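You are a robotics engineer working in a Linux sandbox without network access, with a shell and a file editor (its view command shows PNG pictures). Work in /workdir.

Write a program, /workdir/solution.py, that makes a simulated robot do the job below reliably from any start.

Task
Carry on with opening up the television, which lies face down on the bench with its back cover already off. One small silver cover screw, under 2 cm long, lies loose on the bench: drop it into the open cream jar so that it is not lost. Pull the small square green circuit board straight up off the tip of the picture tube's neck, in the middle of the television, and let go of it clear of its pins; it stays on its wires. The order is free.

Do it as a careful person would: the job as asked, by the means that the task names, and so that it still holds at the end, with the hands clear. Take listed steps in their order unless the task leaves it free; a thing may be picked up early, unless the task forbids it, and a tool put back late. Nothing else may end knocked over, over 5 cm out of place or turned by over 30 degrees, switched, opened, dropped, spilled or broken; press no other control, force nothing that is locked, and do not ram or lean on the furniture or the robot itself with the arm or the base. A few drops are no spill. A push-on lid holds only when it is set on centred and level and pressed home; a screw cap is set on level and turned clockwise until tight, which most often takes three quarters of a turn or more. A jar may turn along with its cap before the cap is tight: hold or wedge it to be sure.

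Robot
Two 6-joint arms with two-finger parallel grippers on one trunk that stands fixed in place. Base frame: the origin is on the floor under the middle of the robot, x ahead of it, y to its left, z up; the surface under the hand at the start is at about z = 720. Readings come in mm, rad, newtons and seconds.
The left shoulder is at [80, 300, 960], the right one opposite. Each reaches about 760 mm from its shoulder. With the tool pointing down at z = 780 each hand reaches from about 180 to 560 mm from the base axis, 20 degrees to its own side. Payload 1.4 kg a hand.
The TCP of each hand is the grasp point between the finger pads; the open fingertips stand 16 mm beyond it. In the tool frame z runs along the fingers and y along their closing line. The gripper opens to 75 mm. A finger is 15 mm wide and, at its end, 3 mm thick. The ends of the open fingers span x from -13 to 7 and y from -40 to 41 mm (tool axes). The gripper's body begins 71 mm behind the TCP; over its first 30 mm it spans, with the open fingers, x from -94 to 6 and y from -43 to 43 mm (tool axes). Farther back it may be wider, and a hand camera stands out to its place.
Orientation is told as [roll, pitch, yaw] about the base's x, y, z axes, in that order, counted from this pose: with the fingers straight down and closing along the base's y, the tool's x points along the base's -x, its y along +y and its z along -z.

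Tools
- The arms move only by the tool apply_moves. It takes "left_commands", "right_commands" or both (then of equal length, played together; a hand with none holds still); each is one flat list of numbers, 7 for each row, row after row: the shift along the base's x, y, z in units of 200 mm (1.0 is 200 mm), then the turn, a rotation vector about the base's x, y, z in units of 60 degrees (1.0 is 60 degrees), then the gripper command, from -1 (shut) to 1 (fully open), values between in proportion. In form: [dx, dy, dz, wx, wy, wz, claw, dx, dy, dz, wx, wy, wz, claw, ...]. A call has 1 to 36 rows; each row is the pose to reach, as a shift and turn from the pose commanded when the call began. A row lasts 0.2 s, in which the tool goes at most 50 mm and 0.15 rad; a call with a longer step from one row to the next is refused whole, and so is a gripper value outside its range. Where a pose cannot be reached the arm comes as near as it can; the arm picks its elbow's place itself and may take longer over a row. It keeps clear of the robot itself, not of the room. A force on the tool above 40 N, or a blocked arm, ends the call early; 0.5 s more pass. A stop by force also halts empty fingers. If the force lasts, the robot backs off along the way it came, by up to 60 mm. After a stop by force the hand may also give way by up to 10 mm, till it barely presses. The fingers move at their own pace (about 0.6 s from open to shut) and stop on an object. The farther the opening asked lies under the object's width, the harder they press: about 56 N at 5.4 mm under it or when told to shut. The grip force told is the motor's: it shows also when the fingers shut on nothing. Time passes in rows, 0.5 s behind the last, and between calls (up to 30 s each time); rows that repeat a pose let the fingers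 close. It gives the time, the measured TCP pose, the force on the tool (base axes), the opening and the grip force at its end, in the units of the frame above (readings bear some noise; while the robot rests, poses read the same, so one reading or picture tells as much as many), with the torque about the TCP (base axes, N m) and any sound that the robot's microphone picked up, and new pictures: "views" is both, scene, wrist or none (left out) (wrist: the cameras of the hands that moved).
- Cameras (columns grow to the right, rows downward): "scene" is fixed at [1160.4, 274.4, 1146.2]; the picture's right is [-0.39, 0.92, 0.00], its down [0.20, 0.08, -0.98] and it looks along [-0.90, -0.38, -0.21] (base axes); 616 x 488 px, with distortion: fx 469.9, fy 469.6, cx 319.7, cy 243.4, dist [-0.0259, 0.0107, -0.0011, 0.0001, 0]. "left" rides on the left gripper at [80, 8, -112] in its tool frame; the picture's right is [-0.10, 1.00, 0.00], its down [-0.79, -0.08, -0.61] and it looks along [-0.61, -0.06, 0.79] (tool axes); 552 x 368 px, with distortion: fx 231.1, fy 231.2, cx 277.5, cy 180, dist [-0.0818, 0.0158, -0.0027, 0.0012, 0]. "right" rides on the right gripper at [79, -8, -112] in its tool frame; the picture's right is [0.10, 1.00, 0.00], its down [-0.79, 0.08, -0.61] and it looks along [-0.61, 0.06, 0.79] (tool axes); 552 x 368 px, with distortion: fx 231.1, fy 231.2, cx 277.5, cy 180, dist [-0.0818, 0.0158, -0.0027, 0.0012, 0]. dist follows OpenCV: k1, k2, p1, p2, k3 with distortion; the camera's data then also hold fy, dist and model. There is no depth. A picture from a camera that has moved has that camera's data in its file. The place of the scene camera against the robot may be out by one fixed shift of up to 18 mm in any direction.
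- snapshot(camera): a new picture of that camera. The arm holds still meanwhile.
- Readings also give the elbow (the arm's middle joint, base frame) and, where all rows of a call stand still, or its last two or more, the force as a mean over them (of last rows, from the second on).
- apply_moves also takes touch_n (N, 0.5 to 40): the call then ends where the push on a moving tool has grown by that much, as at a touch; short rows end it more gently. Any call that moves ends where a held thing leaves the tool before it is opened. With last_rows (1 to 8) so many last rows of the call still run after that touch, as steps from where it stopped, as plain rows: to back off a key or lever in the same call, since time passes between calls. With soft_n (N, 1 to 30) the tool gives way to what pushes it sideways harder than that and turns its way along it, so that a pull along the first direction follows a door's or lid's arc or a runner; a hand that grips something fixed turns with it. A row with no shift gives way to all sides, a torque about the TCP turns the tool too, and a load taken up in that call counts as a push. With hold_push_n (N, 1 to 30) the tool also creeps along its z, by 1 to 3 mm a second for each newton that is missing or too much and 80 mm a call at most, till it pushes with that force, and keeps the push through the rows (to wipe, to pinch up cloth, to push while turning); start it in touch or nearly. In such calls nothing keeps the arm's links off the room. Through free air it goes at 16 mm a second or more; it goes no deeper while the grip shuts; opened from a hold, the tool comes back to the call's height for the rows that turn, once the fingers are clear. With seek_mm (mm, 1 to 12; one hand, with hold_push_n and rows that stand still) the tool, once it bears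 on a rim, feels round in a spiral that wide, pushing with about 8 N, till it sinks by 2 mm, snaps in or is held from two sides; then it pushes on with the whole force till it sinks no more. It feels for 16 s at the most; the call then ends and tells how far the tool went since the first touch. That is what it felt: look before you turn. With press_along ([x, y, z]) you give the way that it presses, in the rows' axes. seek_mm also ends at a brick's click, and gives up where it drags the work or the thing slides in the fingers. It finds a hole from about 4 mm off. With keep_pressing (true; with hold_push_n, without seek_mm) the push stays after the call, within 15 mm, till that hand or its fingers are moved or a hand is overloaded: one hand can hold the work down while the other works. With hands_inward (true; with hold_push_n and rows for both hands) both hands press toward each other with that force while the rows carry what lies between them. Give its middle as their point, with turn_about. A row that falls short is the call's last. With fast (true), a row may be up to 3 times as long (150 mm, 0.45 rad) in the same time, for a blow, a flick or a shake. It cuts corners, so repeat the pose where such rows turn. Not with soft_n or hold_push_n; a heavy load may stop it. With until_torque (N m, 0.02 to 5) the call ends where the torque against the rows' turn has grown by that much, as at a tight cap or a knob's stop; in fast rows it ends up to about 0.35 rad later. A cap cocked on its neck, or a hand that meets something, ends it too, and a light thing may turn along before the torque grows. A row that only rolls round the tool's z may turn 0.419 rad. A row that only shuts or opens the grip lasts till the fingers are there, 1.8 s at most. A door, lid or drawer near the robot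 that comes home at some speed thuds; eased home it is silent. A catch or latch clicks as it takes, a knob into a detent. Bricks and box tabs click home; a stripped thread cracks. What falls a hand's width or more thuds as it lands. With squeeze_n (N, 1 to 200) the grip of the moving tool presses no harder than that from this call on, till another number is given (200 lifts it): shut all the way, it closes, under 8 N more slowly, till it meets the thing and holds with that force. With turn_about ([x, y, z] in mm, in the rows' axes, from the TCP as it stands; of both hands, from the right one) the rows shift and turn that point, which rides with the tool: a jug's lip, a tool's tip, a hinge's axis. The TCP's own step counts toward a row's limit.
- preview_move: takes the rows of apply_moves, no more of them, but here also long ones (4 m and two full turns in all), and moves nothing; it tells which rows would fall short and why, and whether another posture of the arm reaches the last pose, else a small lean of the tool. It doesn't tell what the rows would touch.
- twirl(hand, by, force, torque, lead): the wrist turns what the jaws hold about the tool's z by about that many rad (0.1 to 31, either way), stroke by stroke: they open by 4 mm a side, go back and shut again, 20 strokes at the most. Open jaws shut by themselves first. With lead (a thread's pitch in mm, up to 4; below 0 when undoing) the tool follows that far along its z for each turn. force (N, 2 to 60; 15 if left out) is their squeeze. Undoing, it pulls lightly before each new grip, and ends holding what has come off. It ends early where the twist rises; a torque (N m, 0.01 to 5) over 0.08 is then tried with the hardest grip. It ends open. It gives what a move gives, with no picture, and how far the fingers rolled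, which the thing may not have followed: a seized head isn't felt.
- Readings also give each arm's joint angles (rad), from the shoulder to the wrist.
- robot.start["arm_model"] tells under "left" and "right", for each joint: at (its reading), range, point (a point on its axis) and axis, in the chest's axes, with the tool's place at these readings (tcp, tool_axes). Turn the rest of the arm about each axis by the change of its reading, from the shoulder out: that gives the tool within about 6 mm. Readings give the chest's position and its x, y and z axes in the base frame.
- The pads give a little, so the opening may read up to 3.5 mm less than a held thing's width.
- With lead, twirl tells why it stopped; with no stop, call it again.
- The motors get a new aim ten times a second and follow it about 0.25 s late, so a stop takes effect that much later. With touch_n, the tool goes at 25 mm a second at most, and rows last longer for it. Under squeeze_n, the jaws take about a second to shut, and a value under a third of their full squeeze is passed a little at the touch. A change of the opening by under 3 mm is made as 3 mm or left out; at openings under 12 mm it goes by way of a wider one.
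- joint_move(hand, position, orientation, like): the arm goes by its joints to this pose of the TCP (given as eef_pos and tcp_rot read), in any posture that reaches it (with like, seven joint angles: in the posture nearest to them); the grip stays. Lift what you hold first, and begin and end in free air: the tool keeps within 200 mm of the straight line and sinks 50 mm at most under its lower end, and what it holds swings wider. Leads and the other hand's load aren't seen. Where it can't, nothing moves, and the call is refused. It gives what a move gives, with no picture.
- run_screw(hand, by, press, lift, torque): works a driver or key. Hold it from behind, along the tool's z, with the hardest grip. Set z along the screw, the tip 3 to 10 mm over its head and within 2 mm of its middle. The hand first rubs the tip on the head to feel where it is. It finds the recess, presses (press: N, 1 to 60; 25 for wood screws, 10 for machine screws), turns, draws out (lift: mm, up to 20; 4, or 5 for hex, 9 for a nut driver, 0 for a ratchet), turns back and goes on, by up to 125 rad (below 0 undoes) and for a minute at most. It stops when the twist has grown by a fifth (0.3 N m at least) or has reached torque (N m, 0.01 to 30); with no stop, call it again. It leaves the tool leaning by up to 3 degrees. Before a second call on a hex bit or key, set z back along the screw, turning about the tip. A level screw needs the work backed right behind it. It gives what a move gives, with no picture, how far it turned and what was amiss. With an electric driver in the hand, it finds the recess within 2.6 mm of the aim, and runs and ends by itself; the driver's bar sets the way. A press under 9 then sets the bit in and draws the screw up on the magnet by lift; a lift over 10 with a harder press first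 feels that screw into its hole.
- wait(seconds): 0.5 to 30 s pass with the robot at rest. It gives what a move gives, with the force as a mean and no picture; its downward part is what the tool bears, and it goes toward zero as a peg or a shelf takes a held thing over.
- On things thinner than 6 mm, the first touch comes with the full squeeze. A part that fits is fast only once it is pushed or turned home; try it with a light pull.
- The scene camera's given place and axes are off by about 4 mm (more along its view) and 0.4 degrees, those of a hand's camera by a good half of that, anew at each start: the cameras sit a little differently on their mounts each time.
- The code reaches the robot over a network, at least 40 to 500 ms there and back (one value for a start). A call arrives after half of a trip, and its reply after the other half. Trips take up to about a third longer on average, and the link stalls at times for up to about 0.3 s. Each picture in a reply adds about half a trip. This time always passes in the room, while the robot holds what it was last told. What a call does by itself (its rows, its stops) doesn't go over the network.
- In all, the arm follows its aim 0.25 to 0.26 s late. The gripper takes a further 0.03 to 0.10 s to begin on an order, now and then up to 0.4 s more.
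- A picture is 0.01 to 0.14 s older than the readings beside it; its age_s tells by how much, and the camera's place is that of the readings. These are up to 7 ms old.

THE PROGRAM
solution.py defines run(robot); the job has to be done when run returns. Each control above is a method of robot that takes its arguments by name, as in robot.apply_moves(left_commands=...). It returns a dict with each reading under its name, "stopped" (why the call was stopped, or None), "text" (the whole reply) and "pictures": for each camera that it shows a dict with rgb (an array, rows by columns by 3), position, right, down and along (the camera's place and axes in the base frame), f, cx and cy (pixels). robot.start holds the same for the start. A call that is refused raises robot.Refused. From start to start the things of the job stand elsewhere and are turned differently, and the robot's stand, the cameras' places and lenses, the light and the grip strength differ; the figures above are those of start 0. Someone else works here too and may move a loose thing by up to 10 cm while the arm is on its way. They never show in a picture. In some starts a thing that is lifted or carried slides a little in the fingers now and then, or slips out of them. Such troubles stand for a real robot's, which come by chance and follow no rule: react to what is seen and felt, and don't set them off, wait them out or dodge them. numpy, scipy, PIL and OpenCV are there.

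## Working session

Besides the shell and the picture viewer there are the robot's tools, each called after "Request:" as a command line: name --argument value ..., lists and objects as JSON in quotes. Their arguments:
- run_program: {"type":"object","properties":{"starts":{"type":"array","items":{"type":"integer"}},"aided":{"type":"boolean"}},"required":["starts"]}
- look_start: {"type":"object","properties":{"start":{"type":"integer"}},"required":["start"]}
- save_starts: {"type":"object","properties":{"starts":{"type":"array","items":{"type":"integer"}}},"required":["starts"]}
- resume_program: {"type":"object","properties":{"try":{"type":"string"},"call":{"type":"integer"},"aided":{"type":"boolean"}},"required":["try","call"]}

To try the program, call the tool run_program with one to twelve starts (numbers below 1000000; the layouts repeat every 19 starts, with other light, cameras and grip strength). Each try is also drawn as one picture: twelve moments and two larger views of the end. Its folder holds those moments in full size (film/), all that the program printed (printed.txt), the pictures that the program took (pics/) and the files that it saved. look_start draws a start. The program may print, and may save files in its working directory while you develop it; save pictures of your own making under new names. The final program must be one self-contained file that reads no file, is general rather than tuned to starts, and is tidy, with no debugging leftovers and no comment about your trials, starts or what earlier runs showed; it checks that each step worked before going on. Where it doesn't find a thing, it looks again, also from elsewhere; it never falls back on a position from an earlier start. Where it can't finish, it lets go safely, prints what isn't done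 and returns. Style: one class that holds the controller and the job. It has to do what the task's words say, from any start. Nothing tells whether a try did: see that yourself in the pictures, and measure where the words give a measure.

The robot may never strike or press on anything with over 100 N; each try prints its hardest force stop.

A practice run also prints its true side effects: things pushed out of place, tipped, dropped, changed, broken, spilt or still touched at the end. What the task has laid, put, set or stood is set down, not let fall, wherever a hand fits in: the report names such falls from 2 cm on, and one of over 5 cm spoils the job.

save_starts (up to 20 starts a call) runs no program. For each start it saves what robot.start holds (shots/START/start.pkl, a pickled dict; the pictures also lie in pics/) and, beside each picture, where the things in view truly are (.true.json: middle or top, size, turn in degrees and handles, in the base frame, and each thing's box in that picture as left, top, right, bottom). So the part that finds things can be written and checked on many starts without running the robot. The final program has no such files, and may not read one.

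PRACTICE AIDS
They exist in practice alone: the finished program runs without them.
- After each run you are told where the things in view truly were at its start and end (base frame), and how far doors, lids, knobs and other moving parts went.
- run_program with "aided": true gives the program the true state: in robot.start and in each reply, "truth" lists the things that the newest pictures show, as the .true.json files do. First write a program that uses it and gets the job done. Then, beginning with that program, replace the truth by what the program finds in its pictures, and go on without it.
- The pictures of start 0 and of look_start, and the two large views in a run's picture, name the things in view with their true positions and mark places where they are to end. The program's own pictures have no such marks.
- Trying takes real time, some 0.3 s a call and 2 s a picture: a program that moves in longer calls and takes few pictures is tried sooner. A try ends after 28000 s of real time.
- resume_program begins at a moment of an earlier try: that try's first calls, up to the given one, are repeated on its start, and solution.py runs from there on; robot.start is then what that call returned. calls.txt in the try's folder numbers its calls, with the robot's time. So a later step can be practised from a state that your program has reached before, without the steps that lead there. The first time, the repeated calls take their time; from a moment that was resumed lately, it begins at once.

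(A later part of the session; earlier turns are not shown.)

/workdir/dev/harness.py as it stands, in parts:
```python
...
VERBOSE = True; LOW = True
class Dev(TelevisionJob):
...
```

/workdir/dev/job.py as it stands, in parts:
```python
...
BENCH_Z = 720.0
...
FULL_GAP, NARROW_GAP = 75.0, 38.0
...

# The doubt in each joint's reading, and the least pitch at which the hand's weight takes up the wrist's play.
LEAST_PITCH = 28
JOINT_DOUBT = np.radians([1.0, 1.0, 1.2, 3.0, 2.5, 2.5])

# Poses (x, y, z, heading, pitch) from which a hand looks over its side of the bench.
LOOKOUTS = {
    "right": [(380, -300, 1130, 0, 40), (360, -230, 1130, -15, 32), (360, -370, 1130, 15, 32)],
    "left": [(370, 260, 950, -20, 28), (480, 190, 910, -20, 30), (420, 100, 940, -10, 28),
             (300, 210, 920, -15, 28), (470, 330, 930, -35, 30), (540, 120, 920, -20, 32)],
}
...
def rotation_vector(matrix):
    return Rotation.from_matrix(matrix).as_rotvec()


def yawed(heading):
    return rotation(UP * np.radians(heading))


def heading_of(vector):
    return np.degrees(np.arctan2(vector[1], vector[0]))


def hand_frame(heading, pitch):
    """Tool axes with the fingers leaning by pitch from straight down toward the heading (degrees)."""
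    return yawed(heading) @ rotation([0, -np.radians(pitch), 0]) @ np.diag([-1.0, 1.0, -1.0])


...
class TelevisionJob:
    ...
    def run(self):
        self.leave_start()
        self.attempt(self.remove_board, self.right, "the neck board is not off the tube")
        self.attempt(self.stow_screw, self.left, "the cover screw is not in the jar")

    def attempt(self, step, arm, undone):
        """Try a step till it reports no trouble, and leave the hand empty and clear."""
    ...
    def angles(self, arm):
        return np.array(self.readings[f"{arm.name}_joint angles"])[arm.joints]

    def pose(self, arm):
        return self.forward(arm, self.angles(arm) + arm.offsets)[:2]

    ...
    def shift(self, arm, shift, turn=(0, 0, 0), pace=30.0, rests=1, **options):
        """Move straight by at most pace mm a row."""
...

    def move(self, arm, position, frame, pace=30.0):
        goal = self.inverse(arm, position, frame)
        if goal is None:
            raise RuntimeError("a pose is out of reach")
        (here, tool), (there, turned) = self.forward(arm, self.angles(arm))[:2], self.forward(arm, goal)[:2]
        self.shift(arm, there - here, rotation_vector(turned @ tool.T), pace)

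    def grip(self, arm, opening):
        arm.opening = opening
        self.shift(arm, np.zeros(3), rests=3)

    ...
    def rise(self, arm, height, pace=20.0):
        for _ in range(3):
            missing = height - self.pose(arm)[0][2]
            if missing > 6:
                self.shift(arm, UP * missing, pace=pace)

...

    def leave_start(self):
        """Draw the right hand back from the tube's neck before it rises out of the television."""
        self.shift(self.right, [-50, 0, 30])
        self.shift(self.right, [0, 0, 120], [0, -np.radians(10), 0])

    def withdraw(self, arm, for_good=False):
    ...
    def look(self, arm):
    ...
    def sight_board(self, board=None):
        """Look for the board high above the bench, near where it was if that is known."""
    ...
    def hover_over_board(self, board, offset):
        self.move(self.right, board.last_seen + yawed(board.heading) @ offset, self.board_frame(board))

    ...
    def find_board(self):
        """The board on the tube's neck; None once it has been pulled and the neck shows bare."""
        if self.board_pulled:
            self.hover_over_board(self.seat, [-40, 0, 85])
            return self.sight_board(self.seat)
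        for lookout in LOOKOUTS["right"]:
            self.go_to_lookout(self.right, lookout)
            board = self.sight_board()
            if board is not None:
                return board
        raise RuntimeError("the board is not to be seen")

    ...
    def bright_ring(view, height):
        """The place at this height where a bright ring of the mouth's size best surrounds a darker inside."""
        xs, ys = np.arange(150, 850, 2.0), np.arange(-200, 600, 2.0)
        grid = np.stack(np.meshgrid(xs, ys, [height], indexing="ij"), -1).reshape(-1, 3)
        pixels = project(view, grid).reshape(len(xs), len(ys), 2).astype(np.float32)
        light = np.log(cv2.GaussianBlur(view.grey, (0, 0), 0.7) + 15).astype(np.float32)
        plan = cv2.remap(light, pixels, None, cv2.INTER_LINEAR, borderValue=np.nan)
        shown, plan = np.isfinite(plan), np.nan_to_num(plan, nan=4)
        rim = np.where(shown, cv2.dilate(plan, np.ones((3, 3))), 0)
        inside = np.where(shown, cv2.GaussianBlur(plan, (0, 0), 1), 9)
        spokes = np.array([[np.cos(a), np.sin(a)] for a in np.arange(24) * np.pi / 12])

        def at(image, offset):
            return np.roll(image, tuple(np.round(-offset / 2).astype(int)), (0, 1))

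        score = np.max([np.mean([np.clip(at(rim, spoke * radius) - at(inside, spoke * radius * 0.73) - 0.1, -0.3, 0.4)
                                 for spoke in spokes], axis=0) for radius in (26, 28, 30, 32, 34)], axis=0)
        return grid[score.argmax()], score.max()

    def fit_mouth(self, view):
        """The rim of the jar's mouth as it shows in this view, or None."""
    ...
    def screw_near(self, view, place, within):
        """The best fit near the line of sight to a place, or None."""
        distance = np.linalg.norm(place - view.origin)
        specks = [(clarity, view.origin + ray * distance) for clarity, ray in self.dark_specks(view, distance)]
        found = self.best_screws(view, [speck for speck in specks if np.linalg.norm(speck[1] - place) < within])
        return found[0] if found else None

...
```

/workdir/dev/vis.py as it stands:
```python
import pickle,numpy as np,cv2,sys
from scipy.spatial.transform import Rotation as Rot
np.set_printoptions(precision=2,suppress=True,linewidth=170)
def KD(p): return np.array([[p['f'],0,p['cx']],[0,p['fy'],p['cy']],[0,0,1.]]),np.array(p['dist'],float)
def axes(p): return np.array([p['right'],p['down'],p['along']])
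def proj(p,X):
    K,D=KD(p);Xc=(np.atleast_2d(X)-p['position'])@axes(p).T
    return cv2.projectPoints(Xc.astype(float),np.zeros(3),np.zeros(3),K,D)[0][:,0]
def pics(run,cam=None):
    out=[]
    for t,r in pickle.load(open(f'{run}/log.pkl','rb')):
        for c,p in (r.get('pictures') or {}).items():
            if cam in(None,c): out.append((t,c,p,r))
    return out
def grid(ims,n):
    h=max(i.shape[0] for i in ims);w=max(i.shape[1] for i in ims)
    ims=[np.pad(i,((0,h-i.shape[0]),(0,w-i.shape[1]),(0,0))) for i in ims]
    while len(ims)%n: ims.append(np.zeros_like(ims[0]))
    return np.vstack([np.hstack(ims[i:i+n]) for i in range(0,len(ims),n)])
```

```bash
cd /workdir/dev; cp job.py job_v2.py; cat > t15.py <<'E'
from vis import pics,grid,proj
import numpy as np,cv2,glob,sys,pickle
from job import *
np.set_printoptions(precision=1,suppress=True,linewidth=170)
class Fake:
    Refused=KeyError
    def snapshot(s,camera): return {'pictures':{camera:s.p}}
A=pics('../runs/014_start64');F=Fake();F.start=A[0][3];J=TelevisionJob(F)
B=[a for a in A[3:] if a[1]=='left']
for t,c,p,r in B[14:28]:
    F.p=p;J.readings.update(r);v=J.look(J.left)
    f=J.screw_near(v,np.array([585,168,723.]),60);m=J.fit_mouth(v) if t=='find_screw' else None
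    if f: ray=f.position-v.origin;x=v.origin+ray*(723-v.origin[2])/ray[2]
    print(t[:4],'pitch %.0f az %.0f'%(np.degrees(np.arccos(-v.tool[2,2])),heading_of(v.tool[:,2])),f and x[:2],m and (m.position,round(m.share,2),np.degrees(m.up[:2])),np.degrees(v.angles))
E
python t15.py
```

```text
find pitch 24 az -28 [697.9 139.7] (array([490.2, 241.7, 802.6]), np.float64(0.88), array([14.8, -5.8])) [  5.4  -5.2 121.   42.3  81.3 -13.8]
find pitch 22 az -12 [565.1 176.1] None [13.7 16.9 97.8 43.2 90.6 -4.8]
insp pitch 39 az 47 [578.6 171.9] None [ 23.7  46.   66.1  52.8 126.   51.4]
insp pitch 39 az 49 [546.5 176.9] None [ 29.6  71.4  17.6  81.6 128.2  57.7]
pick pitch 23 az 28 [579.8 172.8] None [ 23.6  52.7  60.6  51.6 108.1  29.8]
pick pitch 23 az 27 [582.8 170.4] None [ 23.7  55.1  63.9  45.8 107.7  29.5]
find pitch 20 az -17 [550.9 177.4] (array([414.8, 252.3, 790.4]), np.float64(1.0), array([ 4.2, -0.3])) [  5.6  -7.8 114.6  53.5  86.2 -11.9]
find pitch 26 az -23 [569.5 173.9] (array([855.3, 386.9, 793.1]), np.float64(0.67), array([ 0.7, -9.3])) [ 13.6  19.1 101.1  34.5  86.   -5.6]
insp pitch 25 az 14 [577.2 174. ] None [ 14.4  42.   79.7  35.7 101.5  22.9]
insp pitch 25 az 15 [581.8 169.3] None [ 20.6  54.5  60.5  44.5 104.   29.2]
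pick pitch 30 az -74 [585.5 171.5] None [  8.4  66.1  45.1  55.5  62.7 -55.9]
pick pitch 31 az -73 [586.9 173.3] None [  8.8  67.8  47.6  50.4  62.7 -55.7]
sett pitch 31 az -74 [537.2  20.3] None [  8.8  72.2  47.8  46.   62.6 -55.7]
sett pitch 31 az -74 None None [  8.4  70.2  51.8  44.4  62.3 -56.2]
```

```bash
cd /workdir/dev; cat > t16.py <<'E'
from vis import pics
import numpy as np,glob,pickle
from job import *
np.set_printoptions(precision=1,suppress=True,linewidth=170)
class Fake:
    Refused=KeyError
n=0
for run in sorted(glob.glob('../runs/01[0-4]_*')):
    A=pics(run);F=Fake();F.start=A[0][3];J=TelevisionJob(F)
    for t,c,p,r in A[3:]:
        tool=Rotation.from_euler('xyz',r[c+'_tcp_rot']).as_matrix()@hand_frame(0,0);a=getattr(J,c)
        e=np.degrees(np.linalg.norm(tool@a.eye_axes[2]-p['along']));d=np.linalg.norm(r[c+'_eef_pos']+tool@a.nominal_eye-p['position']);n+=1
        if e>.3 or d>1: print(run[-11:],t,'%.1f deg %.1f mm'%(e,d),r['t'])
print(n)
L=pickle.load(open('../runs/014_start64/log.pkl','rb'))
for i in range(63,70): print(i,L[i][0],L[i][1]['t'],L[i][1]['left_eef_pos'],np.degrees(L[i][1]['left_tcp_rot']),np.degrees(L[i][1]['left_joint angles']),L[i][1]['left_ft_torque'])
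print(np.degrees(J.left.limits).T)
E
python t16.py; sed -n 65,69p ../runs/014_start64/calls.txt | cut -c1-250
```

```text
010_start41 inspect 0.1 deg 1.2 mm 15.3
010_start41 inspect 0.0 deg 1.0 mm 16.9
010_start41 pick_screw 0.1 deg 1.3 mm 20.3
010_start41 inspect 0.1 deg 1.1 mm 59.4
010_start41 find_screw 0.1 deg 1.2 mm 103.6
010_start41 inspect 0.1 deg 1.1 mm 109.8
010_start41 inspect 0.1 deg 1.5 mm 162.4
010_start41 find_screw 0.0 deg 1.0 mm 176.9
010_start41 inspect 0.1 deg 1.2 mm 181.0
010_start41 inspect 0.0 deg 1.2 mm 183.4
010_start41 inspect 0.0 deg 1.1 mm 186.1
010_start41 find_screw 0.0 deg 1.1 mm 201.4
010_start41 inspect 0.1 deg 1.6 mm 204.9
010_start41 inspect 0.0 deg 1.0 mm 207.6
010_start50 inspect 0.1 deg 1.2 mm 17.5
010_start50 pick_screw 0.0 deg 1.0 mm 24.3
010_start50 inspect 0.1 deg 1.1 mm 170.9
010_start55 look_into_jar 0.2 deg 1.0 mm 117.4
010_start55 inspect 0.2 deg 1.1 mm 163.5
011_start60 inspect 0.1 deg 1.1 mm 75.5
011_start61 find_screw 0.1 deg 1.1 mm 66.6
011_start61 find_screw 0.1 deg 1.4 mm 69.4
011_start61 pick_screw 0.1 deg 1.2 mm 78.7
011_start61 pick_screw 0.1 deg 1.4 mm 81.1
011_start63 inspect 0.0 deg 1.5 mm 85.0
011_start63 inspect 0.1 deg 1.4 mm 87.8
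011_start63 pick_screw 0.0 deg 1.4 mm 92.3
011_start63 pick_screw 0.1 deg 1.4 mm 94.8
012_start64 pick_screw 0.0 deg 1.2 mm 57.7
012_start64 inspect 0.3 deg 2.1 mm 93.3
012_start64 pick_screw 0.1 deg 1.3 mm 119.0
012_start64 pick_screw 0.1 deg 1.5 mm 120.6
012_start64 pick_screw 0.1 deg 1.3 mm 141.3
012_start64 pick_screw 0.2 deg 1.4 mm 143.1
012_start66 pick_screw 0.1 deg 1.0 mm 98.5
012_start69 inspect 0.1 deg 1.0 mm 61.8
012_start69 inspect 0.1 deg 1.0 mm 122.9
013_start66 pick_screw 0.1 deg 1.0 mm 63.0
013_start66 settle_on_screw 0.0 deg 1.1 mm 85.3
013_start66 inspect 0.1 deg 1.0 mm 109.3
013_start69 pick_screw 0.1 deg 1.2 mm 75.2
013_start69 settle_on_screw 0.0 deg 1.1 mm 88.5
013_start69 inspect 0.0 deg 1.1 mm 191.2
014_start64 pick_screw 0.1 deg 1.1 mm 61.7
014_start64 pick_screw 0.1 deg 1.1 mm 63.7
014_start64 settle_on_screw 0.1 deg 1.0 mm 74.1
014_start64 inspect 0.5 deg 5.4 mm 98.2
014_start64 pick_screw 0.1 deg 1.3 mm 122.8
014_start64 pick_screw 0.1 deg 1.3 mm 124.6
014_start64 settle_on_screw 0.1 deg 1.4 mm 135.9
014_start64 settle_on_screw 0.1 deg 1.4 mm 140.1
014_start69 pick_screw 0.1 deg 1.4 mm 25.4
014_start69 settle_on_screw 0.1 deg 1.1 mm 36.3
014_start69 inspect 0.1 deg 1.4 mm 59.9
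014_start69 inspect 0.0 deg 1.2 mm 101.7
470
63 pick_screw 84.4 [592.1, 173.9, 785.4] [ -3.6 -27.1 -67.5] [  9.5  70.5   0.   38.3  59.3  65.2 -56.3] [-0.06, -0.02, -0.07]
64 pick_screw 86.1 [583.1, 173.7, 828.4] [ -6.6 -25.4 -66.3] [  9.7  76.5   0.   16.4  78.4  65.2 -56.2] [-0.01, 0.12, -0.04]
65 pick_screw 86.9 [592.6, 172.3, 854.5] [ -3.1 -27.4 -67.8] [  9.7  73.1   0.   17.5  76.9  65.2 -56.1] [-0.02, -0.08, -0.03]
66 find_screw 89.4 [350.2, 257.5, 932.1] [ -3.  -23.4 -20.3] [  5.4  -5.2   0.  121.   42.3  81.3 -13.8] [-0.04, -0.11, -0.05]
67 find_screw 89.4 [350.2, 257.5, 932.1] [ -3.  -23.4 -20.3] [  5.4  -5.2   0.  121.   42.3  81.3 -13.8] [-0.04, -0.11, -0.05]
68 find_screw 92.3 [444.2, 211.8, 925.7] [  2.5 -22.  -18.9] [13.7 16.9  0.  97.8 43.2 90.6 -4.8] [-0.05, 0.02, -0.04]
69 find_screw 92.3 [444.2, 211.8, 925.7] [  2.5 -22.  -18.9] [13.7 16.9  0.  97.8 43.2 90.6 -4.8] [-0.05, 0.02, -0.04]
[[-148.  -88.    2.  -88.    2. -118.]
 [ 173.  118.  175.   88.  178.  118.]]
65 86.9 s apply_moves
66 89.4 s apply_moves
67 89.5 s snapshot
68 92.3 s apply_moves
69 92.4 s snapshot
```

```bash
cd /workdir/dev; cat > exp.py <<'E'
import numpy as np, cv2
def run(robot):
    ref = None; orb = cv2.SIFT_create(600)
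    def look(tag):
        nonlocal ref
        p = robot.snapshot(camera='left')['pictures']['left']
        K = np.array([[p['f'], 0, p['cx']], [0, p['fy'], p['cy']], [0, 0, 1.]]); A = np.array([p['right'], p['down'], p['along']])
        g = cv2.cvtColor(np.ascontiguousarray(p['rgb']), cv2.COLOR_RGB2GRAY); m = np.zeros_like(g); m[:140] = 255; m[:, :110] = 255; m[:, 440:] = 255
        k, d = orb.detectAndCompute(g, m)
        u = cv2.undistortPoints(np.array([x.pt for x in k]).reshape(-1, 1, 2), K, np.array(p['dist'], float))[:, 0]
        r = np.c_[u, np.ones(len(u))] @ A; el = np.degrees(np.arctan2(r[:, 2], np.hypot(r[:, 0], r[:, 1])))
        if ref is None: ref = d, el
        M = [a for a, b in cv2.BFMatcher().knnMatch(d, ref[0], k=2) if a.distance < .7 * b.distance]
        print(tag, len(M), 'elev diff %.1f' % np.median([el[a.queryIdx] - ref[1][a.trainIdx] for a in M]), 'cam z %.0f' % p['position'][2])
    look('first')
    for i in range(3): look('again')
    robot.wait(seconds=1); look('1s'); robot.wait(seconds=4); look('5s')
    robot.apply_moves(left_commands=[0, 0, 0, 0, -.1, 0, 1] + [0, 0, 0, 0, 0, 0, 1] * 2, views='none'); look('nod up')
    robot.apply_moves(left_commands=[0, 0, 0, 0, .1, 0, 1] + [0, 0, 0, 0, 0, 0, 1] * 2, views='none'); look('nod down')
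E
cp exp.py ../solution.py
```

```text
(no output)
```

Request:
resume_program --try "014_start64" --call 66

```text
start 64: the program ran to its end; ended at 100 s after 12 calls; force stops 0; side effects: none; picture: runs/015_start64/film.png
truly, at the start (base frame, mm): cover screw middle [580.0, 156.0, 728.0], turned -45.0 degrees; tube neck board middle [507.0, -234.0, 987.0], turned -104.0 degrees; cream plastic jar middle [423.0, 255.0, 761.0], turned -107.0 degrees; cross-head screwdriver middle [229.0, -143.0, 733.0], turned 69.0 degrees; amber lighter middle [139.0, -331.0, 725.0], turned 71.0 degrees; tube television middle [526.0, -239.0, 878.0], turned -104.0 degrees; charger circuit board middle [153.0, -446.0, 730.0], turned -160.0 degrees; glue tube middle [186.0, -475.0, 734.0], turned -70.0 degrees; jar lid middle [601.0, 318.0, 727.0], turned -135.0 degrees; red battery middle [250.0, -507.0, 725.0], turned 28.0 degrees; neck board wires middle [586.0, -264.0, 979.0]; glue tube cap middle [130.0, -496.0, 745.0], turned -70.0 degrees; long circuit board middle [139.0, -498.0, 731.0], turned 168.0 degrees; insulating tape roll middle [303.0, -564.0, 729.0], turned -135.0 degrees; paper tape roll middle [239.0, -574.0, 726.0], turned -115.0 degrees; hot-melt glue stick middle [116.0, -517.0, 725.0], turned 108.0 degrees
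truly, at the end (base frame, mm): cover screw middle [591.0, 169.0, 723.0], turned 4.0 degrees; tube neck board middle [507.0, -234.0, 987.0], turned -104.0 degrees; cream plastic jar middle [423.0, 255.0, 761.0], turned -107.0 degrees; neck board wires middle [586.0, -264.0, 979.0]; jar lid middle [601.0, 318.0, 727.0], turned -135.0 degrees; tube television middle [526.0, -239.0, 878.0], turned -104.0 degrees; blue mains tester middle [700.0, 183.0, 727.0], turned -132.0 degrees; cross-head screwdriver middle [229.0, -143.0, 733.0], turned 69.0 degrees
truly, parts that move: yellow notebook cover turns from 0 (shut) to 180 (open) degrees: -0 at the start, -0 to -0 on the way, -0 at the end; blue notebook cover turns from 0 (shut) to 180 (open) degrees: -0 at the start, -0 to -0 on the way, -0 at the end
first 225 elev diff 0.0 cam z 1004
again 99 elev diff -1.7 cam z 1002
again 108 elev diff -2.9 cam z 1004
again 101 elev diff -4.5 cam z 1004
1s 71 elev diff -6.5 cam z 1005
5s 64 elev diff -5.7 cam z 1005
nod up 66 elev diff -6.5 cam z 1009
nod down 70 elev diff -6.9 cam z 1011
```

```bash
cd /workdir/dev; cat > exp.py <<'E'
import numpy as np, cv2
def run(robot):
    orb = cv2.SIFT_create(600)
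    def look():
        p = robot.snapshot(camera='left')['pictures']['left']
        K = np.array([[p['f'], 0, p['cx']], [0, p['fy'], p['cy']], [0, 0, 1.]]); A = np.array([p['right'], p['down'], p['along']])
        return p, K, A
    def feats(p, K, A):
        g = cv2.cvtColor(np.ascontiguousarray(p['rgb']), cv2.COLOR_RGB2GRAY); m = np.zeros_like(g); m[:140] = 255; m[:, :110] = 255; m[:, 440:] = 255
        k, d = orb.detectAndCompute(g, m)
        u = cv2.undistortPoints(np.array([x.pt for x in k]).reshape(-1, 1, 2), K, np.array(p['dist'], float))[:, 0]
        r = np.c_[u, np.ones(len(u))] @ A
        return d, np.degrees(np.arctan2(r[:, 2], np.hypot(r[:, 0], r[:, 1])))
    def go(sign, n, ease, rests):
        w = sign * np.array([-242 / 200, 85 / 200, 78 / 200, 0, 0, 47 / 60]); u = np.minimum(np.arange(1, n + rests + 1) / n, 1)
        if ease: u = (1 - np.cos(np.pi * u)) / 2
        return robot.apply_moves(left_commands=np.c_[u[:, None] * w, np.ones(len(u))].ravel().tolist(), views='none')
    def trial(sign, n, ease, rests):
        r = go(sign, n, ease, rests); S = [look(), look(), look()]
        robot.wait(seconds=.5); S.append(look()); robot.wait(seconds=3); S.append(look())
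        F = [feats(*s) for s in S]; out = []
        for d, el in F[:-1]:
            M = [a for a, b in cv2.BFMatcher().knnMatch(d, F[-1][0], k=2) if a.distance < .7 * b.distance]
            out.append(np.median([el[a.queryIdx] - F[-1][1][a.trainIdx] for a in M]))
        print(sign, n, ease, rests, np.round(out, 1), 'rest pitch %.1f' % np.degrees(r['left_tcp_rot'][1]))
    for n, ease, rests in ((7, 0, 1), (11, 1, 1), (7, 0, 5), (14, 1, 3)):
        trial(1, n, ease, rests); trial(-1, n, ease, rests)
E
cp exp.py ../solution.py
```

```text
(no output)
```

Request:
resume_program --try "014_start64" --call 65

```text
start 64: the program ran to its end; ended at 159 s after 64 calls; force stops 0; side effects: none; picture: runs/016_start64/film.png
truly, at the start (base frame, mm): cover screw middle [580.0, 156.0, 728.0], turned -45.0 degrees; tube neck board middle [507.0, -234.0, 987.0], turned -104.0 degrees; cream plastic jar middle [423.0, 255.0, 761.0], turned -107.0 degrees; cross-head screwdriver middle [229.0, -143.0, 733.0], turned 69.0 degrees; amber lighter middle [139.0, -331.0, 725.0], turned 71.0 degrees; tube television middle [526.0, -239.0, 878.0], turned -104.0 degrees; charger circuit board middle [153.0, -446.0, 730.0], turned -160.0 degrees; glue tube middle [186.0, -475.0, 734.0], turned -70.0 degrees; jar lid middle [601.0, 318.0, 727.0], turned -135.0 degrees; red battery middle [250.0, -507.0, 725.0], turned 28.0 degrees; neck board wires middle [586.0, -264.0, 979.0]; glue tube cap middle [130.0, -496.0, 745.0], turned -70.0 degrees; long circuit board middle [139.0, -498.0, 731.0], turned 168.0 degrees; insulating tape roll middle [303.0, -564.0, 729.0], turned -135.0 degrees; paper tape roll middle [239.0, -574.0, 726.0], turned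 -115.0 degrees; hot-melt glue stick middle [116.0, -517.0, 725.0], turned 108.0 degrees
truly, at the end (base frame, mm): cover screw middle [591.0, 169.0, 723.0], turned 4.0 degrees; tube neck board middle [507.0, -234.0, 987.0], turned -104.0 degrees; jar lid middle [601.0, 318.0, 727.0], turned -135.0 degrees; blue mains tester middle [700.0, 183.0, 727.0], turned -132.0 degrees; cream plastic jar middle [423.0, 255.0, 761.0], turned -107.0 degrees; neck board wires middle [586.0, -264.0, 979.0]; yellow notebook cover middle [818.0, 127.0, 728.0], turned to -0.0 degrees (shut 0.0, open 180.0); yellow notebook middle [817.0, 126.0, 725.0], turned -125.0 degrees; blue notebook cover middle [878.0, 234.0, 725.0], turned to -0.0 degrees (shut 0.0, open 180.0); blue notebook middle [878.0, 233.0, 722.0], turned -117.0 degrees; timer start key middle [927.0, 91.0, 743.0], slid to -0.0 (shut 0.0, open 2.0); timer second key middle [938.0, 108.0, 743.0], slid to -0.0 (shut 0.0, open 2.0); tube television middle [526.0, -239.0, 878.0], turned -104.0 degrees; timer minute key middle [949.0, 125.0, 743.0], slid to -0.0 (shut 0.0, open 2.0); pink kitchen timer middle [960.0, 94.0, 743.0], turned -123.0 degrees; cross-head screwdriver middle [229.0, -143.0, 733.0], turned 69.0 degrees
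truly, parts that move: yellow notebook cover turns from 0 (shut) to 180 (open) degrees: -0 at the start, -0 to -0 on the way, -0 at the end; blue notebook cover turns from 0 (shut) to 180 (open) degrees: -0 at the start, -0 to -0 on the way, -0 at the end; timer start key slides from 0 (shut) to 2 (open) mm: -0 at the start, -0 to -0 on the way, -0 at the end; timer second key slides from 0 (shut) to 2 (open) mm: -0 at the start, -0 to -0 on the way, -0 at the end; timer minute key slides from 0 (shut) to 2 (open) mm: -0 at the start, -0 to -0 on the way, -0 at the end
1 7 0 1 [7.3 6.3 5.6 0. ] rest pitch -26.6
-1 7 0 1 [ -9.4  -9.6 -10.5  -3.5] rest pitch -26.1
1 11 1 1 [4.  2.9 1.9 0. ] rest pitch -25.8
-1 11 1 1 [-10.5 -10.7 -12.3  -1.5] rest pitch -25.5
1 7 0 5 [4.6 3.6 2.4 0. ] rest pitch -25.9
-1 7 0 5 [-11.8 -10.1  -8.2   0. ] rest pitch -25.7
1 14 1 3 [0. 0. 0. 0.] rest pitch -26.0
-1 14 1 3 [-11.7 -10.6  -8.4   0. ] rest pitch -25.0
```

```bash
cd /workdir/dev; python - <<'E'
import glob,cv2,json,numpy as np
from vis import grid
F=sorted(glob.glob('../runs/016_start64/pics/*_left.png'))
S=F[-5:]
for f in S:
    j=json.load(open(f[:-4]+'.json'));print(f[-12:],{k:j[k] for k in j if k in('position','along','age_s','t')})
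cv2.imwrite('a.png',cv2.resize(grid([cv2.imread(f) for f in (S[0],S[2],S[4])],3),None,fx=.7,fy=.7))
E
tail -9 ../runs/016_start64/calls.txt
```

```text
145_left.png {'position': [553.5, 291.4, 906.2], 'along': [0.2408, -0.8639, -0.4424], 'age_s': 0.022}
146_left.png {'position': [553.9, 291.3, 905.7], 'along': [0.2418, -0.8641, -0.4415], 'age_s': 0.036}
147_left.png {'position': [553.9, 291.3, 905.7], 'along': [0.2417, -0.8641, -0.4416], 'age_s': 0.016}
149_left.png {'position': [553.2, 291.6, 904.1], 'along': [0.2387, -0.8636, -0.4442], 'age_s': 0.015}
152_left.png {'position': [553.2, 291.5, 904.3], 'along': [0.2385, -0.8637, -0.4441], 'age_s': 0.046}
121 149.1 s snapshot
122 153.4 s apply_moves
123 153.6 s snapshot
124 153.7 s snapshot
125 153.9 s snapshot
126 155.1 s wait
127 155.2 s snapshot
128 158.9 s wait
129 159.0 s snapshot
```

View /workdir/dev/a.png

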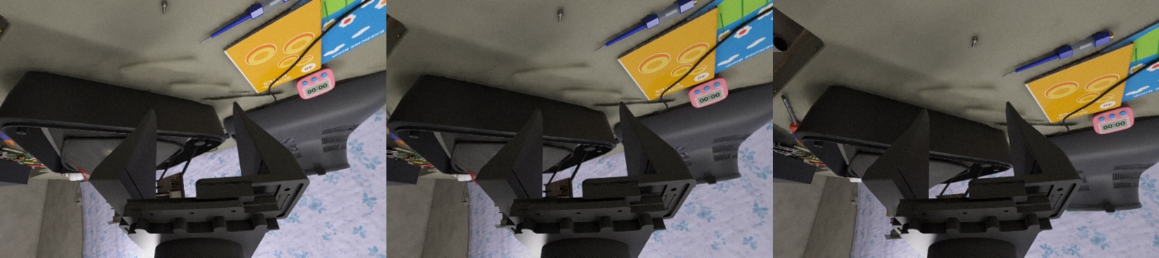

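```bash
cd /workdir/dev; cat > exp_h.py <<'E'

SLIPS = 0; SKIP_BOARD = False; VERBOSE = False; LOW = False
_look = Dev.look
def look(s, arm):
    G = []
    for w in (0, .5, .5, 3):
        if w: s.readings.update(s.robot.wait(seconds=w))
        v = _look(s, arm); G.append(v.grey.astype(np.uint8))
    c = cv2.goodFeaturesToTrack(G[-1], 200, 0.02, 10)
    d = [np.percentile(np.linalg.norm(cv2.calcOpticalFlowPyrLK(G[-1], g, c, None, maxLevel=4)[0] - c, axis=2), 65) / 4 for g in G[:-1]]
    print(' %s%s:%.1f/%.1f/%.1f' % (arm.name[0], s.robot.tag[:2], *d), end='')
    return v
Dev.look = look
E
cat job.py harness.py exp_h.py > ../solution.py
```

```text
(no output)
```

Request:
run_program --starts '[64,72,73]' --aided true

```text
start 64: the program ran to its end; ended at 205 s after 167 calls; force stops 0; side effects: none; picture: runs/017_start64/film.png
truly, at the start (base frame, mm): cover screw middle [580.0, 156.0, 728.0], turned -45.0 degrees; tube neck board middle [507.0, -234.0, 987.0], turned -104.0 degrees; cream plastic jar middle [423.0, 255.0, 761.0], turned -107.0 degrees; cross-head screwdriver middle [229.0, -143.0, 733.0], turned 69.0 degrees; amber lighter middle [139.0, -331.0, 725.0], turned 71.0 degrees; tube television middle [526.0, -239.0, 878.0], turned -104.0 degrees; charger circuit board middle [153.0, -446.0, 730.0], turned -160.0 degrees; glue tube middle [186.0, -475.0, 734.0], turned -70.0 degrees; jar lid middle [601.0, 318.0, 727.0], turned -135.0 degrees; red battery middle [250.0, -507.0, 725.0], turned 28.0 degrees; neck board wires middle [586.0, -264.0, 979.0]; glue tube cap middle [130.0, -496.0, 745.0], turned -70.0 degrees; long circuit board middle [139.0, -498.0, 731.0], turned 168.0 degrees; insulating tape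 roll middle [303.0, -564.0, 729.0], turned -135.0 degrees; paper tape roll middle [239.0, -574.0, 726.0], turned -115.0 degrees; hot-melt glue stick middle [116.0, -517.0, 725.0], turned 108.0 degrees
truly, at the end (base frame, mm): cover screw middle [416.0, 267.0, 727.0], turned -25.0 degrees; screw jar top [423.0, 255.0, 724.0], turned -107.0 degrees; tube neck board middle [589.0, -101.0, 852.0], turned -143.0 degrees; cream plastic jar middle [423.0, 255.0, 761.0], turned -107.0 degrees; neck board wires middle [613.0, -201.0, 933.0]; jar lid middle [601.0, 318.0, 727.0], turned -135.0 degrees; tube television middle [526.0, -239.0, 878.0], turned -104.0 degrees; blue mains tester middle [700.0, 183.0, 727.0], turned -132.0 degrees; cross-head screwdriver middle [229.0, -143.0, 733.0], turned 69.0 degrees
truly, parts that move: yellow notebook cover turns from 0 (shut) to 180 (open) degrees: -0 at the start, -0 to -0 on the way, -0 at the end; blue notebook cover turns from 0 (shut) to 180 (open) degrees: -0 at the start, -0 to -0 on the way, -0 at the end
 rfi:0.1/0.1/0.1 rta:0.1/0.1/0.0 rta:0.2/0.1/0.0 rta:0.1/0.1/0.1  #40 grip 63.0 54.6
  #45 pull_board ['heard: pop']
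  pull 6 [ -3.6  -3.2 -15.5]
 rfi:0.1/0.1/0.1 lfi:0.1/0.1/0.0 lfi:0.1/0.1/0.1 lin:0.1/0.1/0.0 lin:0.1/0.1/0.1 lpi:0.1/0.1/0.1 lpi:0.2/0.1/0.1   touch dz -0.6 Fz 6 err [ 0.7 -0.4]
  #133 grip 6.4 54.1
 ldr:0.1/0.1/0.0 ldr:0.1/0.1/0.1  mouth [-4.3  0.3  6.5] 0.88 0.37
 llo:0.1/0.1/0.2  in jar 11.6
t 205.0 calls 168

start 72: the program ran to its end; ended at 201 s after 164 calls; force stops 0; side effects: none; picture: runs/017_start72/film.png
truly, at the start (base frame, mm): cover screw middle [580.0, 156.0, 728.0], turned -45.0 degrees; screw jar top [481.0, 277.0, 724.0], turned 36.0 degrees; tube neck board middle [507.0, -234.0, 987.0], turned -104.0 degrees; cream plastic jar middle [481.0, 277.0, 761.0], turned 36.0 degrees; cross-head screwdriver middle [229.0, -143.0, 733.0], turned 69.0 degrees; amber lighter middle [139.0, -331.0, 725.0], turned 71.0 degrees; tube television middle [526.0, -239.0, 878.0], turned -104.0 degrees; glue tube middle [186.0, -475.0, 734.0], turned -70.0 degrees; jar lid middle [601.0, 318.0, 727.0], turned -135.0 degrees; red battery middle [250.0, -507.0, 725.0], turned 28.0 degrees; neck board wires middle [586.0, -264.0, 979.0]; long circuit board middle [139.0, -498.0, 731.0], turned 168.0 degrees; insulating tape roll middle [303.0, -564.0, 729.0], turned -135.0 degrees; paper tape roll middle [239.0, -574.0, 726.0], turned -115.0 degrees; hot-melt glue stick middle [116.0, -517.0, 725.0], turned 108.0 degrees; blue mains tester middle [700.0, 183.0, 727.0], turned -132.0 degrees
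truly, at the end (base frame, mm): cover screw middle [470.0, 283.0, 727.0], turned -159.0 degrees; screw jar top [481.0, 277.0, 724.0], turned 36.0 degrees; tube neck board middle [588.0, -103.0, 853.0], turned -142.0 degrees; cream plastic jar middle [481.0, 277.0, 761.0], turned 36.0 degrees; neck board wires middle [612.0, -202.0, 933.0]; jar lid middle [601.0, 318.0, 727.0], turned -135.0 degrees; tube television middle [526.0, -239.0, 878.0], turned -104.0 degrees; blue mains tester middle [700.0, 183.0, 727.0], turned -132.0 degrees; cross-head screwdriver middle [229.0, -143.0, 733.0], turned 69.0 degrees
truly, parts that move: yellow notebook cover turns from 0 (shut) to 180 (open) degrees: -0 at the start, -0 to -0 on the way, -0 at the end; blue notebook cover turns from 0 (shut) to 180 (open) degrees: -0 at the start, -0 to -0 on the way, -0 at the end
 rfi:0.1/0.1/0.1 rta:0.1/0.1/0.1 rta:0.1/0.1/0.0 rta:0.1/0.1/0.1  #40 grip 62.9 54.8
  #45 pull_board ['heard: pop']
  pull 6 [ -1.8  -2.5 -13.4]
 rfi:2.0/0.1/0.1 lfi:0.2/0.1/0.1 lfi:0.1/0.1/0.1 lin:0.1/0.1/0.1 lin:0.1/0.0/0.0 lpi:0.2/0.1/0.2 lpi:0.2/0.1/0.1   touch dz 1.9 Fz 5 err [-2.3 -0.3]
  #130 grip 6.8 54.9
 ldr:0.1/0.1/0.1 ldr:0.1/0.1/0.1  mouth [-7.5  2.4  7.2] 0.85 0.37
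 llo:0.2/0.1/0.2  in jar 18.6
t 200.8 calls 165

start 73: the program ran to its end; ended at 219 s after 172 calls; force stops 0; side effects: none; picture: runs/017_start73/film.png
truly, at the start (base frame, mm): cover screw middle [650.0, 85.0, 728.0], turned -45.0 degrees; screw jar top [449.0, 141.0, 724.0], turned 24.0 degrees; tube neck board middle [577.0, -305.0, 987.0], turned -104.0 degrees; cross-head screwdriver middle [299.0, -213.0, 733.0], turned 69.0 degrees; cream plastic jar middle [449.0, 141.0, 761.0], turned 24.0 degrees; tube television middle [597.0, -310.0, 878.0], turned -104.0 degrees; amber lighter middle [210.0, -402.0, 725.0], turned 71.0 degrees; neck board wires middle [657.0, -335.0, 979.0]; charger circuit board middle [224.0, -516.0, 730.0], turned -160.0 degrees; jar lid middle [672.0, 247.0, 727.0], turned -135.0 degrees; glue tube middle [257.0, -546.0, 734.0], turned -70.0 degrees; red battery middle [321.0, -577.0, 725.0], turned 28.0 degrees; long circuit board middle [209.0, -568.0, 731.0], turned 168.0 degrees; insulating tape roll middle [374.0, -635.0, 729.0], turned -135.0 degrees; hot-melt glue stick middle [186.0, -588.0, 725.0], turned 108.0 degrees; broken circuit board middle [170.0, -597.0, 736.0], turned 37.0 degrees
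truly, at the end (base frame, mm): cover screw middle [458.0, 138.0, 727.0], turned -74.0 degrees; screw jar top [449.0, 141.0, 724.0], turned 24.0 degrees; tube neck board middle [660.0, -170.0, 852.0], turned -144.0 degrees; cream plastic jar middle [449.0, 141.0, 761.0], turned 24.0 degrees; jar lid middle [672.0, 247.0, 727.0], turned -135.0 degrees; neck board wires middle [683.0, -270.0, 933.0]; cross-head screwdriver middle [299.0, -213.0, 733.0], turned 69.0 degrees; tube television middle [597.0, -310.0, 878.0], turned -104.0 degrees
truly, parts that move: yellow notebook cover turns from 0 (shut) to 180 (open) degrees: -0 at the start, -0 to -0 on the way, -0 at the end; blue notebook cover turns from 0 (shut) to 180 (open) degrees: -0 at the start, -0 to -0 on the way, -0 at the end; timer second key slides from 0 (shut) to 2 (open) mm: -0 at the start, -0 to -0 on the way, -0 at the end; timer start key slides from 0 (shut) to 2 (open) mm: -0 at the start, -0 to -0 on the way, -0 at the end; timer minute key slides from 0 (shut) to 2 (open) mm: -0 at the start, -0 to -0 on the way, -0 at the end
 rfi:0.2/0.4/0.2 rta:0.2/0.1/0.1 rta:0.1/0.1/0.1 rta:0.1/0.1/0.1  #40 grip 62.9 51.3
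  #47 pull_board ['heard: pop']
  pull 8 [ -3.4  -1.4 -16.2]
 rfi:0.1/0.1/0.1 lfi:0.1/0.1/0.1 lfi:0.1/0.1/0.0 lin:0.1/0.1/0.1 lin:0.1/0.1/0.1 lpi:0.2/0.1/0.0 lpi:0.2/0.1/0.1   touch dz 3.3 Fz 5 err [-5.9 -0.5]
   touch dz 3.2 Fz 5 err [-0.8  1.8]
  #138 grip 6.7 50.8
 ldr:0.1/0.1/0.1 ldr:0.1/0.1/0.1  mouth [-6.7  4.4  8.4] 0.79 0.38
 llo:0.9/0.1/0.2  in jar 7.2
t 219.1 calls 173
```

```bash
cd /workdir/dev; python - <<'E'
s=open('job.py').read()
def rep(a,b,n=1):
    global s
    assert s.count(a)==n,(a,s.count(a))
    s=s.replace(a,b)
def between(a,b,new):
    global s
    i=s.index(a);j=s.index(b,i);s=s[:i]+new+s[j:]
rep('''
# The doubt in each joint's reading, and the least pitch at which the hand's weight takes up the wrist's play.
LEAST_PITCH = 28
JOINT_DOUBT =''','''LEAST_PITCH = 28
JOINT_DOUBT =''')
rep('''    def move(self, arm, position, frame, pace=30.0):
''','''    def move(self, arm, position, frame, pace=30.0):
        """Go to a true pose, and rest the longer the more the wrist has turned, as the hand trails its readings."""
''')
rep('''        self.shift(arm, there - here, rotation_vector(turned @ tool.T), pace)
''','''        wrist_turn = np.degrees(np.abs(goal - self.angles(arm))[3:].max())
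        self.shift(arm, there - here, rotation_vector(turned @ tool.T), pace, int(np.clip(wrist_turn / 2.5, 2, 14)))
''')
rep("np.arange(150, 850, 2.0)","np.arange(150, 780, 2.0)")
between('''        """The board on the tube's neck; None once''','''        for lookout in LOOKOUTS["right"]''','''        """The board on the tube's neck; None if the neck has been found before and now shows bare from two sides."""
        if self.seat is not None:
            for offset in ([-50, 25, 90], [-30, -20, 85]):
                self.hover_over_board(self.seat, offset)
                board = self.sight_board(self.seat)
                if board is not None:
                    return board
            return None
''')
open('job.py','w').write(s)
E
cat > exp_h.py <<'E'

SLIPS = 0; SKIP_BOARD = False; VERBOSE = False; LOW = False
Dev.stow_screw = lambda s: None
_lay = Dev.lay_board_aside
Dev.count = 0
def lay(s):
    arm = s.right; s.count += 1; k = int(abs(s.robot.start['right_eef_pos'][0] * 10)) % 2
    plan = ([0, 15], [5, 35]) if k else ([0, 0], [5, 25])
    if s.count <= 2:
        s.shift(arm, yawed(s.seat.heading) @ [*plan[s.count - 1], 0], pace=10); print('  drop at', plan[s.count - 1])
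        s.grip(arm, FULL_GAP); s.robot.wait(seconds=1); s.rise(arm, s.seat.position[2] + 70); s.grip(arm, 0)
    _lay(s)
Dev.lay_board_aside = lay
E
cat job.py harness.py exp_h.py > ../solution.py
```

```text
(no output)
```

Request:
run_program --starts '[74,75,76]' --aided true

```text
start 74: the program ran to its end; ended at 57 s after 37 calls; force stops 0; side effects: none; picture: runs/018_start74/film.png
truly, at the start (base frame, mm): cover screw middle [650.0, 156.0, 728.0], turned -45.0 degrees; tube neck board middle [577.0, -234.0, 987.0], turned -104.0 degrees; cream plastic jar middle [484.0, 236.0, 761.0], turned -29.0 degrees; cross-head screwdriver middle [299.0, -143.0, 733.0], turned 69.0 degrees; tube television middle [597.0, -239.0, 878.0], turned -104.0 degrees; amber lighter middle [210.0, -331.0, 725.0], turned 71.0 degrees; charger circuit board middle [224.0, -446.0, 730.0], turned -160.0 degrees; glue tube middle [257.0, -475.0, 734.0], turned -70.0 degrees; red battery middle [321.0, -507.0, 725.0], turned 28.0 degrees; neck board wires middle [657.0, -264.0, 979.0]; insulating tape roll middle [374.0, -564.0, 729.0], turned -135.0 degrees; glue tube cap middle [200.0, -496.0, 745.0], turned -70.0 degrees; long circuit board middle [209.0, -498.0, 731.0], turned 168.0 degrees; jar lid middle [672.0, 318.0, 727.0], turned -135.0 degrees; paper tape roll middle [309.0, -574.0, 726.0], turned -115.0 degrees; hot-melt glue stick middle [186.0, -517.0, 725.0], turned 108.0 degrees
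truly, at the end (base frame, mm): cover screw middle [650.0, 156.0, 728.0], turned -45.0 degrees; tube neck board middle [575.0, -198.0, 963.0], turned 149.0 degrees; cream plastic jar middle [484.0, 236.0, 761.0], turned -29.0 degrees; neck board wires middle [654.0, -239.0, 989.0]; jar lid middle [672.0, 318.0, 727.0], turned -135.0 degrees; tube television middle [597.0, -239.0, 878.0], turned -104.0 degrees; cross-head screwdriver middle [299.0, -143.0, 733.0], turned 69.0 degrees; amber lighter middle [210.0, -331.0, 725.0], turned 71.0 degrees; charger circuit board middle [224.0, -446.0, 730.0], turned -160.0 degrees
  #16 grip 62.9 57.8
  #23 pull_board ['heard: pop']
  pull 8 [ -3.5  -3.4 -15.1]
  drop at [0, 15]
  #29 grip 0.0 44.7
right hand: the board is not in the fingers
t 57.1 calls 38

start 75: the program ran to its end; ended at 59 s after 34 calls; force stops 0; side effects: none; picture: runs/018_start75/film.png
truly, at the start (base frame, mm): cover screw middle [580.0, 156.0, 728.0], turned -45.0 degrees; screw jar top [434.0, 266.0, 724.0], turned -39.0 degrees; tube neck board middle [507.0, -234.0, 987.0], turned -104.0 degrees; cream plastic jar middle [434.0, 266.0, 761.0], turned -39.0 degrees; cross-head screwdriver middle [229.0, -143.0, 733.0], turned 69.0 degrees; amber lighter middle [139.0, -331.0, 725.0], turned 71.0 degrees; tube television middle [526.0, -239.0, 878.0], turned -104.0 degrees; charger circuit board middle [153.0, -446.0, 730.0], turned -160.0 degrees; glue tube middle [186.0, -475.0, 734.0], turned -70.0 degrees; jar lid middle [601.0, 318.0, 727.0], turned -135.0 degrees; red battery middle [250.0, -507.0, 725.0], turned 28.0 degrees; neck board wires middle [586.0, -264.0, 979.0]; insulating tape roll middle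 [303.0, -564.0, 729.0], turned -135.0 degrees; paper tape roll middle [239.0, -574.0, 726.0], turned -115.0 degrees; hot-melt glue stick middle [116.0, -517.0, 725.0], turned 108.0 degrees; terminal circuit board middle [17.0, -442.0, 731.0], turned -41.0 degrees
truly, at the end (base frame, mm): cover screw middle [580.0, 156.0, 728.0], turned -45.0 degrees; screw jar top [434.0, 266.0, 724.0], turned -39.0 degrees; tube neck board middle [445.0, -269.0, 896.0], turned -58.0 degrees; cream plastic jar middle [434.0, 266.0, 761.0], turned -39.0 degrees; neck board wires middle [563.0, -261.0, 955.0]; jar lid middle [601.0, 318.0, 727.0], turned -135.0 degrees; tube television middle [526.0, -239.0, 878.0], turned -104.0 degrees; blue mains tester middle [700.0, 183.0, 727.0], turned -132.0 degrees
  #16 grip 63.0 49.9
  #20 pull_board ['heard: pop']
  pull 5 [ -3.   -3.  -12.9]
  drop at [0, 0]
  #26 grip 0.0 34.3
right hand: the board is not in the fingers
t 58.5 calls 35

start 76: the program ran to its end; ended at 54 s after 37 calls; force stops 0; side effects: none; picture: runs/018_start76/film.png
truly, at the start (base frame, mm): cover screw middle [615.0, 49.0, 728.0], turned -45.0 degrees; screw jar top [477.0, 151.0, 724.0], turned -130.0 degrees; tube neck board middle [542.0, -340.0, 987.0], turned -104.0 degrees; tube television middle [561.0, -345.0, 878.0], turned -104.0 degrees; cross-head screwdriver middle [264.0, -249.0, 733.0], turned 69.0 degrees; cream plastic jar middle [477.0, 151.0, 761.0], turned -130.0 degrees; neck board wires middle [621.0, -370.0, 979.0]; jar lid middle [636.0, 212.0, 727.0], turned -135.0 degrees; long circuit board middle [174.0, -604.0, 731.0], turned 168.0 degrees; blue mains tester middle [735.0, 77.0, 727.0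], turned -132.0 degrees
truly, at the end (base frame, mm): cover screw middle [615.0, 49.0, 728.0], turned -45.0 degrees; screw jar top [477.0, 151.0, 724.0], turned -130.0 degrees; tube neck board middle [623.0, -204.0, 851.0], turned -149.0 degrees; cream plastic jar middle [477.0, 151.0, 761.0], turned -130.0 degrees; neck board wires middle [646.0, -305.0, 933.0]; jar lid middle [636.0, 212.0, 727.0], turned -135.0 degrees; tube television middle [561.0, -345.0, 878.0], turned -104.0 degrees
  #17 grip 62.6 56.2
  #23 pull_board ['heard: pop']
  pull 7 [ -5.   -1.1 -15.4]
  drop at [0, 15]
  #29 grip 0.0 39.7
right hand: the board is not in the fingers
t 53.8 calls 38
```

```bash
cd /workdir/dev; python - <<'E'
import cv2
from vis import *
ims=[]
for r in ('74','75','76'):
    P=pics('../runs/018_start'+r,'right')
    ims+=[p[2]['rgb'][:230,90:460,::-1] for p in (P[-3],P[-1])]
cv2.imwrite('a.png',grid(ims[0::2]+ims[1::2],3))
E
```

```text
(no output)
```

View /workdir/dev/a.png

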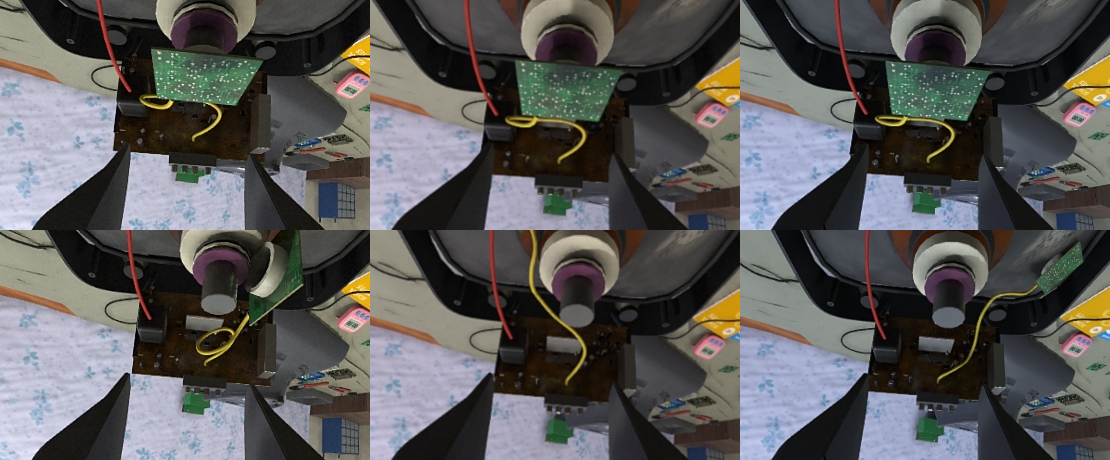

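```bash
cd /workdir/dev; python - <<'E'
s=open('job.py').read()
def rep(a,b,n=1):
    global s
    assert s.count(a)==n,(a,s.count(a))
    s=s.replace(a,b)
rep('''        self.leave_start()
        self.attempt(self.remove_board''','''        self.attempt(self.remove_board''')
rep('''    def leave_start(self):
        """Draw the right hand back from the tube's neck before it rises out of the television."""
        self.shift(self.right, [-50, 0, 30])
        self.shift(self.right, [0, 0, 120], [0, -np.radians(10), 0])
''','''    def leave_television(self):
        """If the right hand is below the tube's tip, draw it back from the neck before it rises."""
        if self.pose(self.right)[0][2] < BENCH_Z + 250:
            self.shift(self.right, [-50, 0, 30])
            self.shift(self.right, [0, 0, 120], [0, -np.radians(10), 0])
''')
rep('''        for lookout in LOOKOUTS["right"]:''','''        self.leave_television()
        for lookout in LOOKOUTS["right"]:''')
open('job.py','w').write(s)
E
cp job.py job_v3.py; cp job.py ../solution.py; awk 'length>120{print FILENAME": "FNR": "length}' job.py; python -m pyflakes job.py 2>&1 | head
```

```text
job.py: 698: 121
job.py: 750: 121
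python3.13: No module named pyflakes
```

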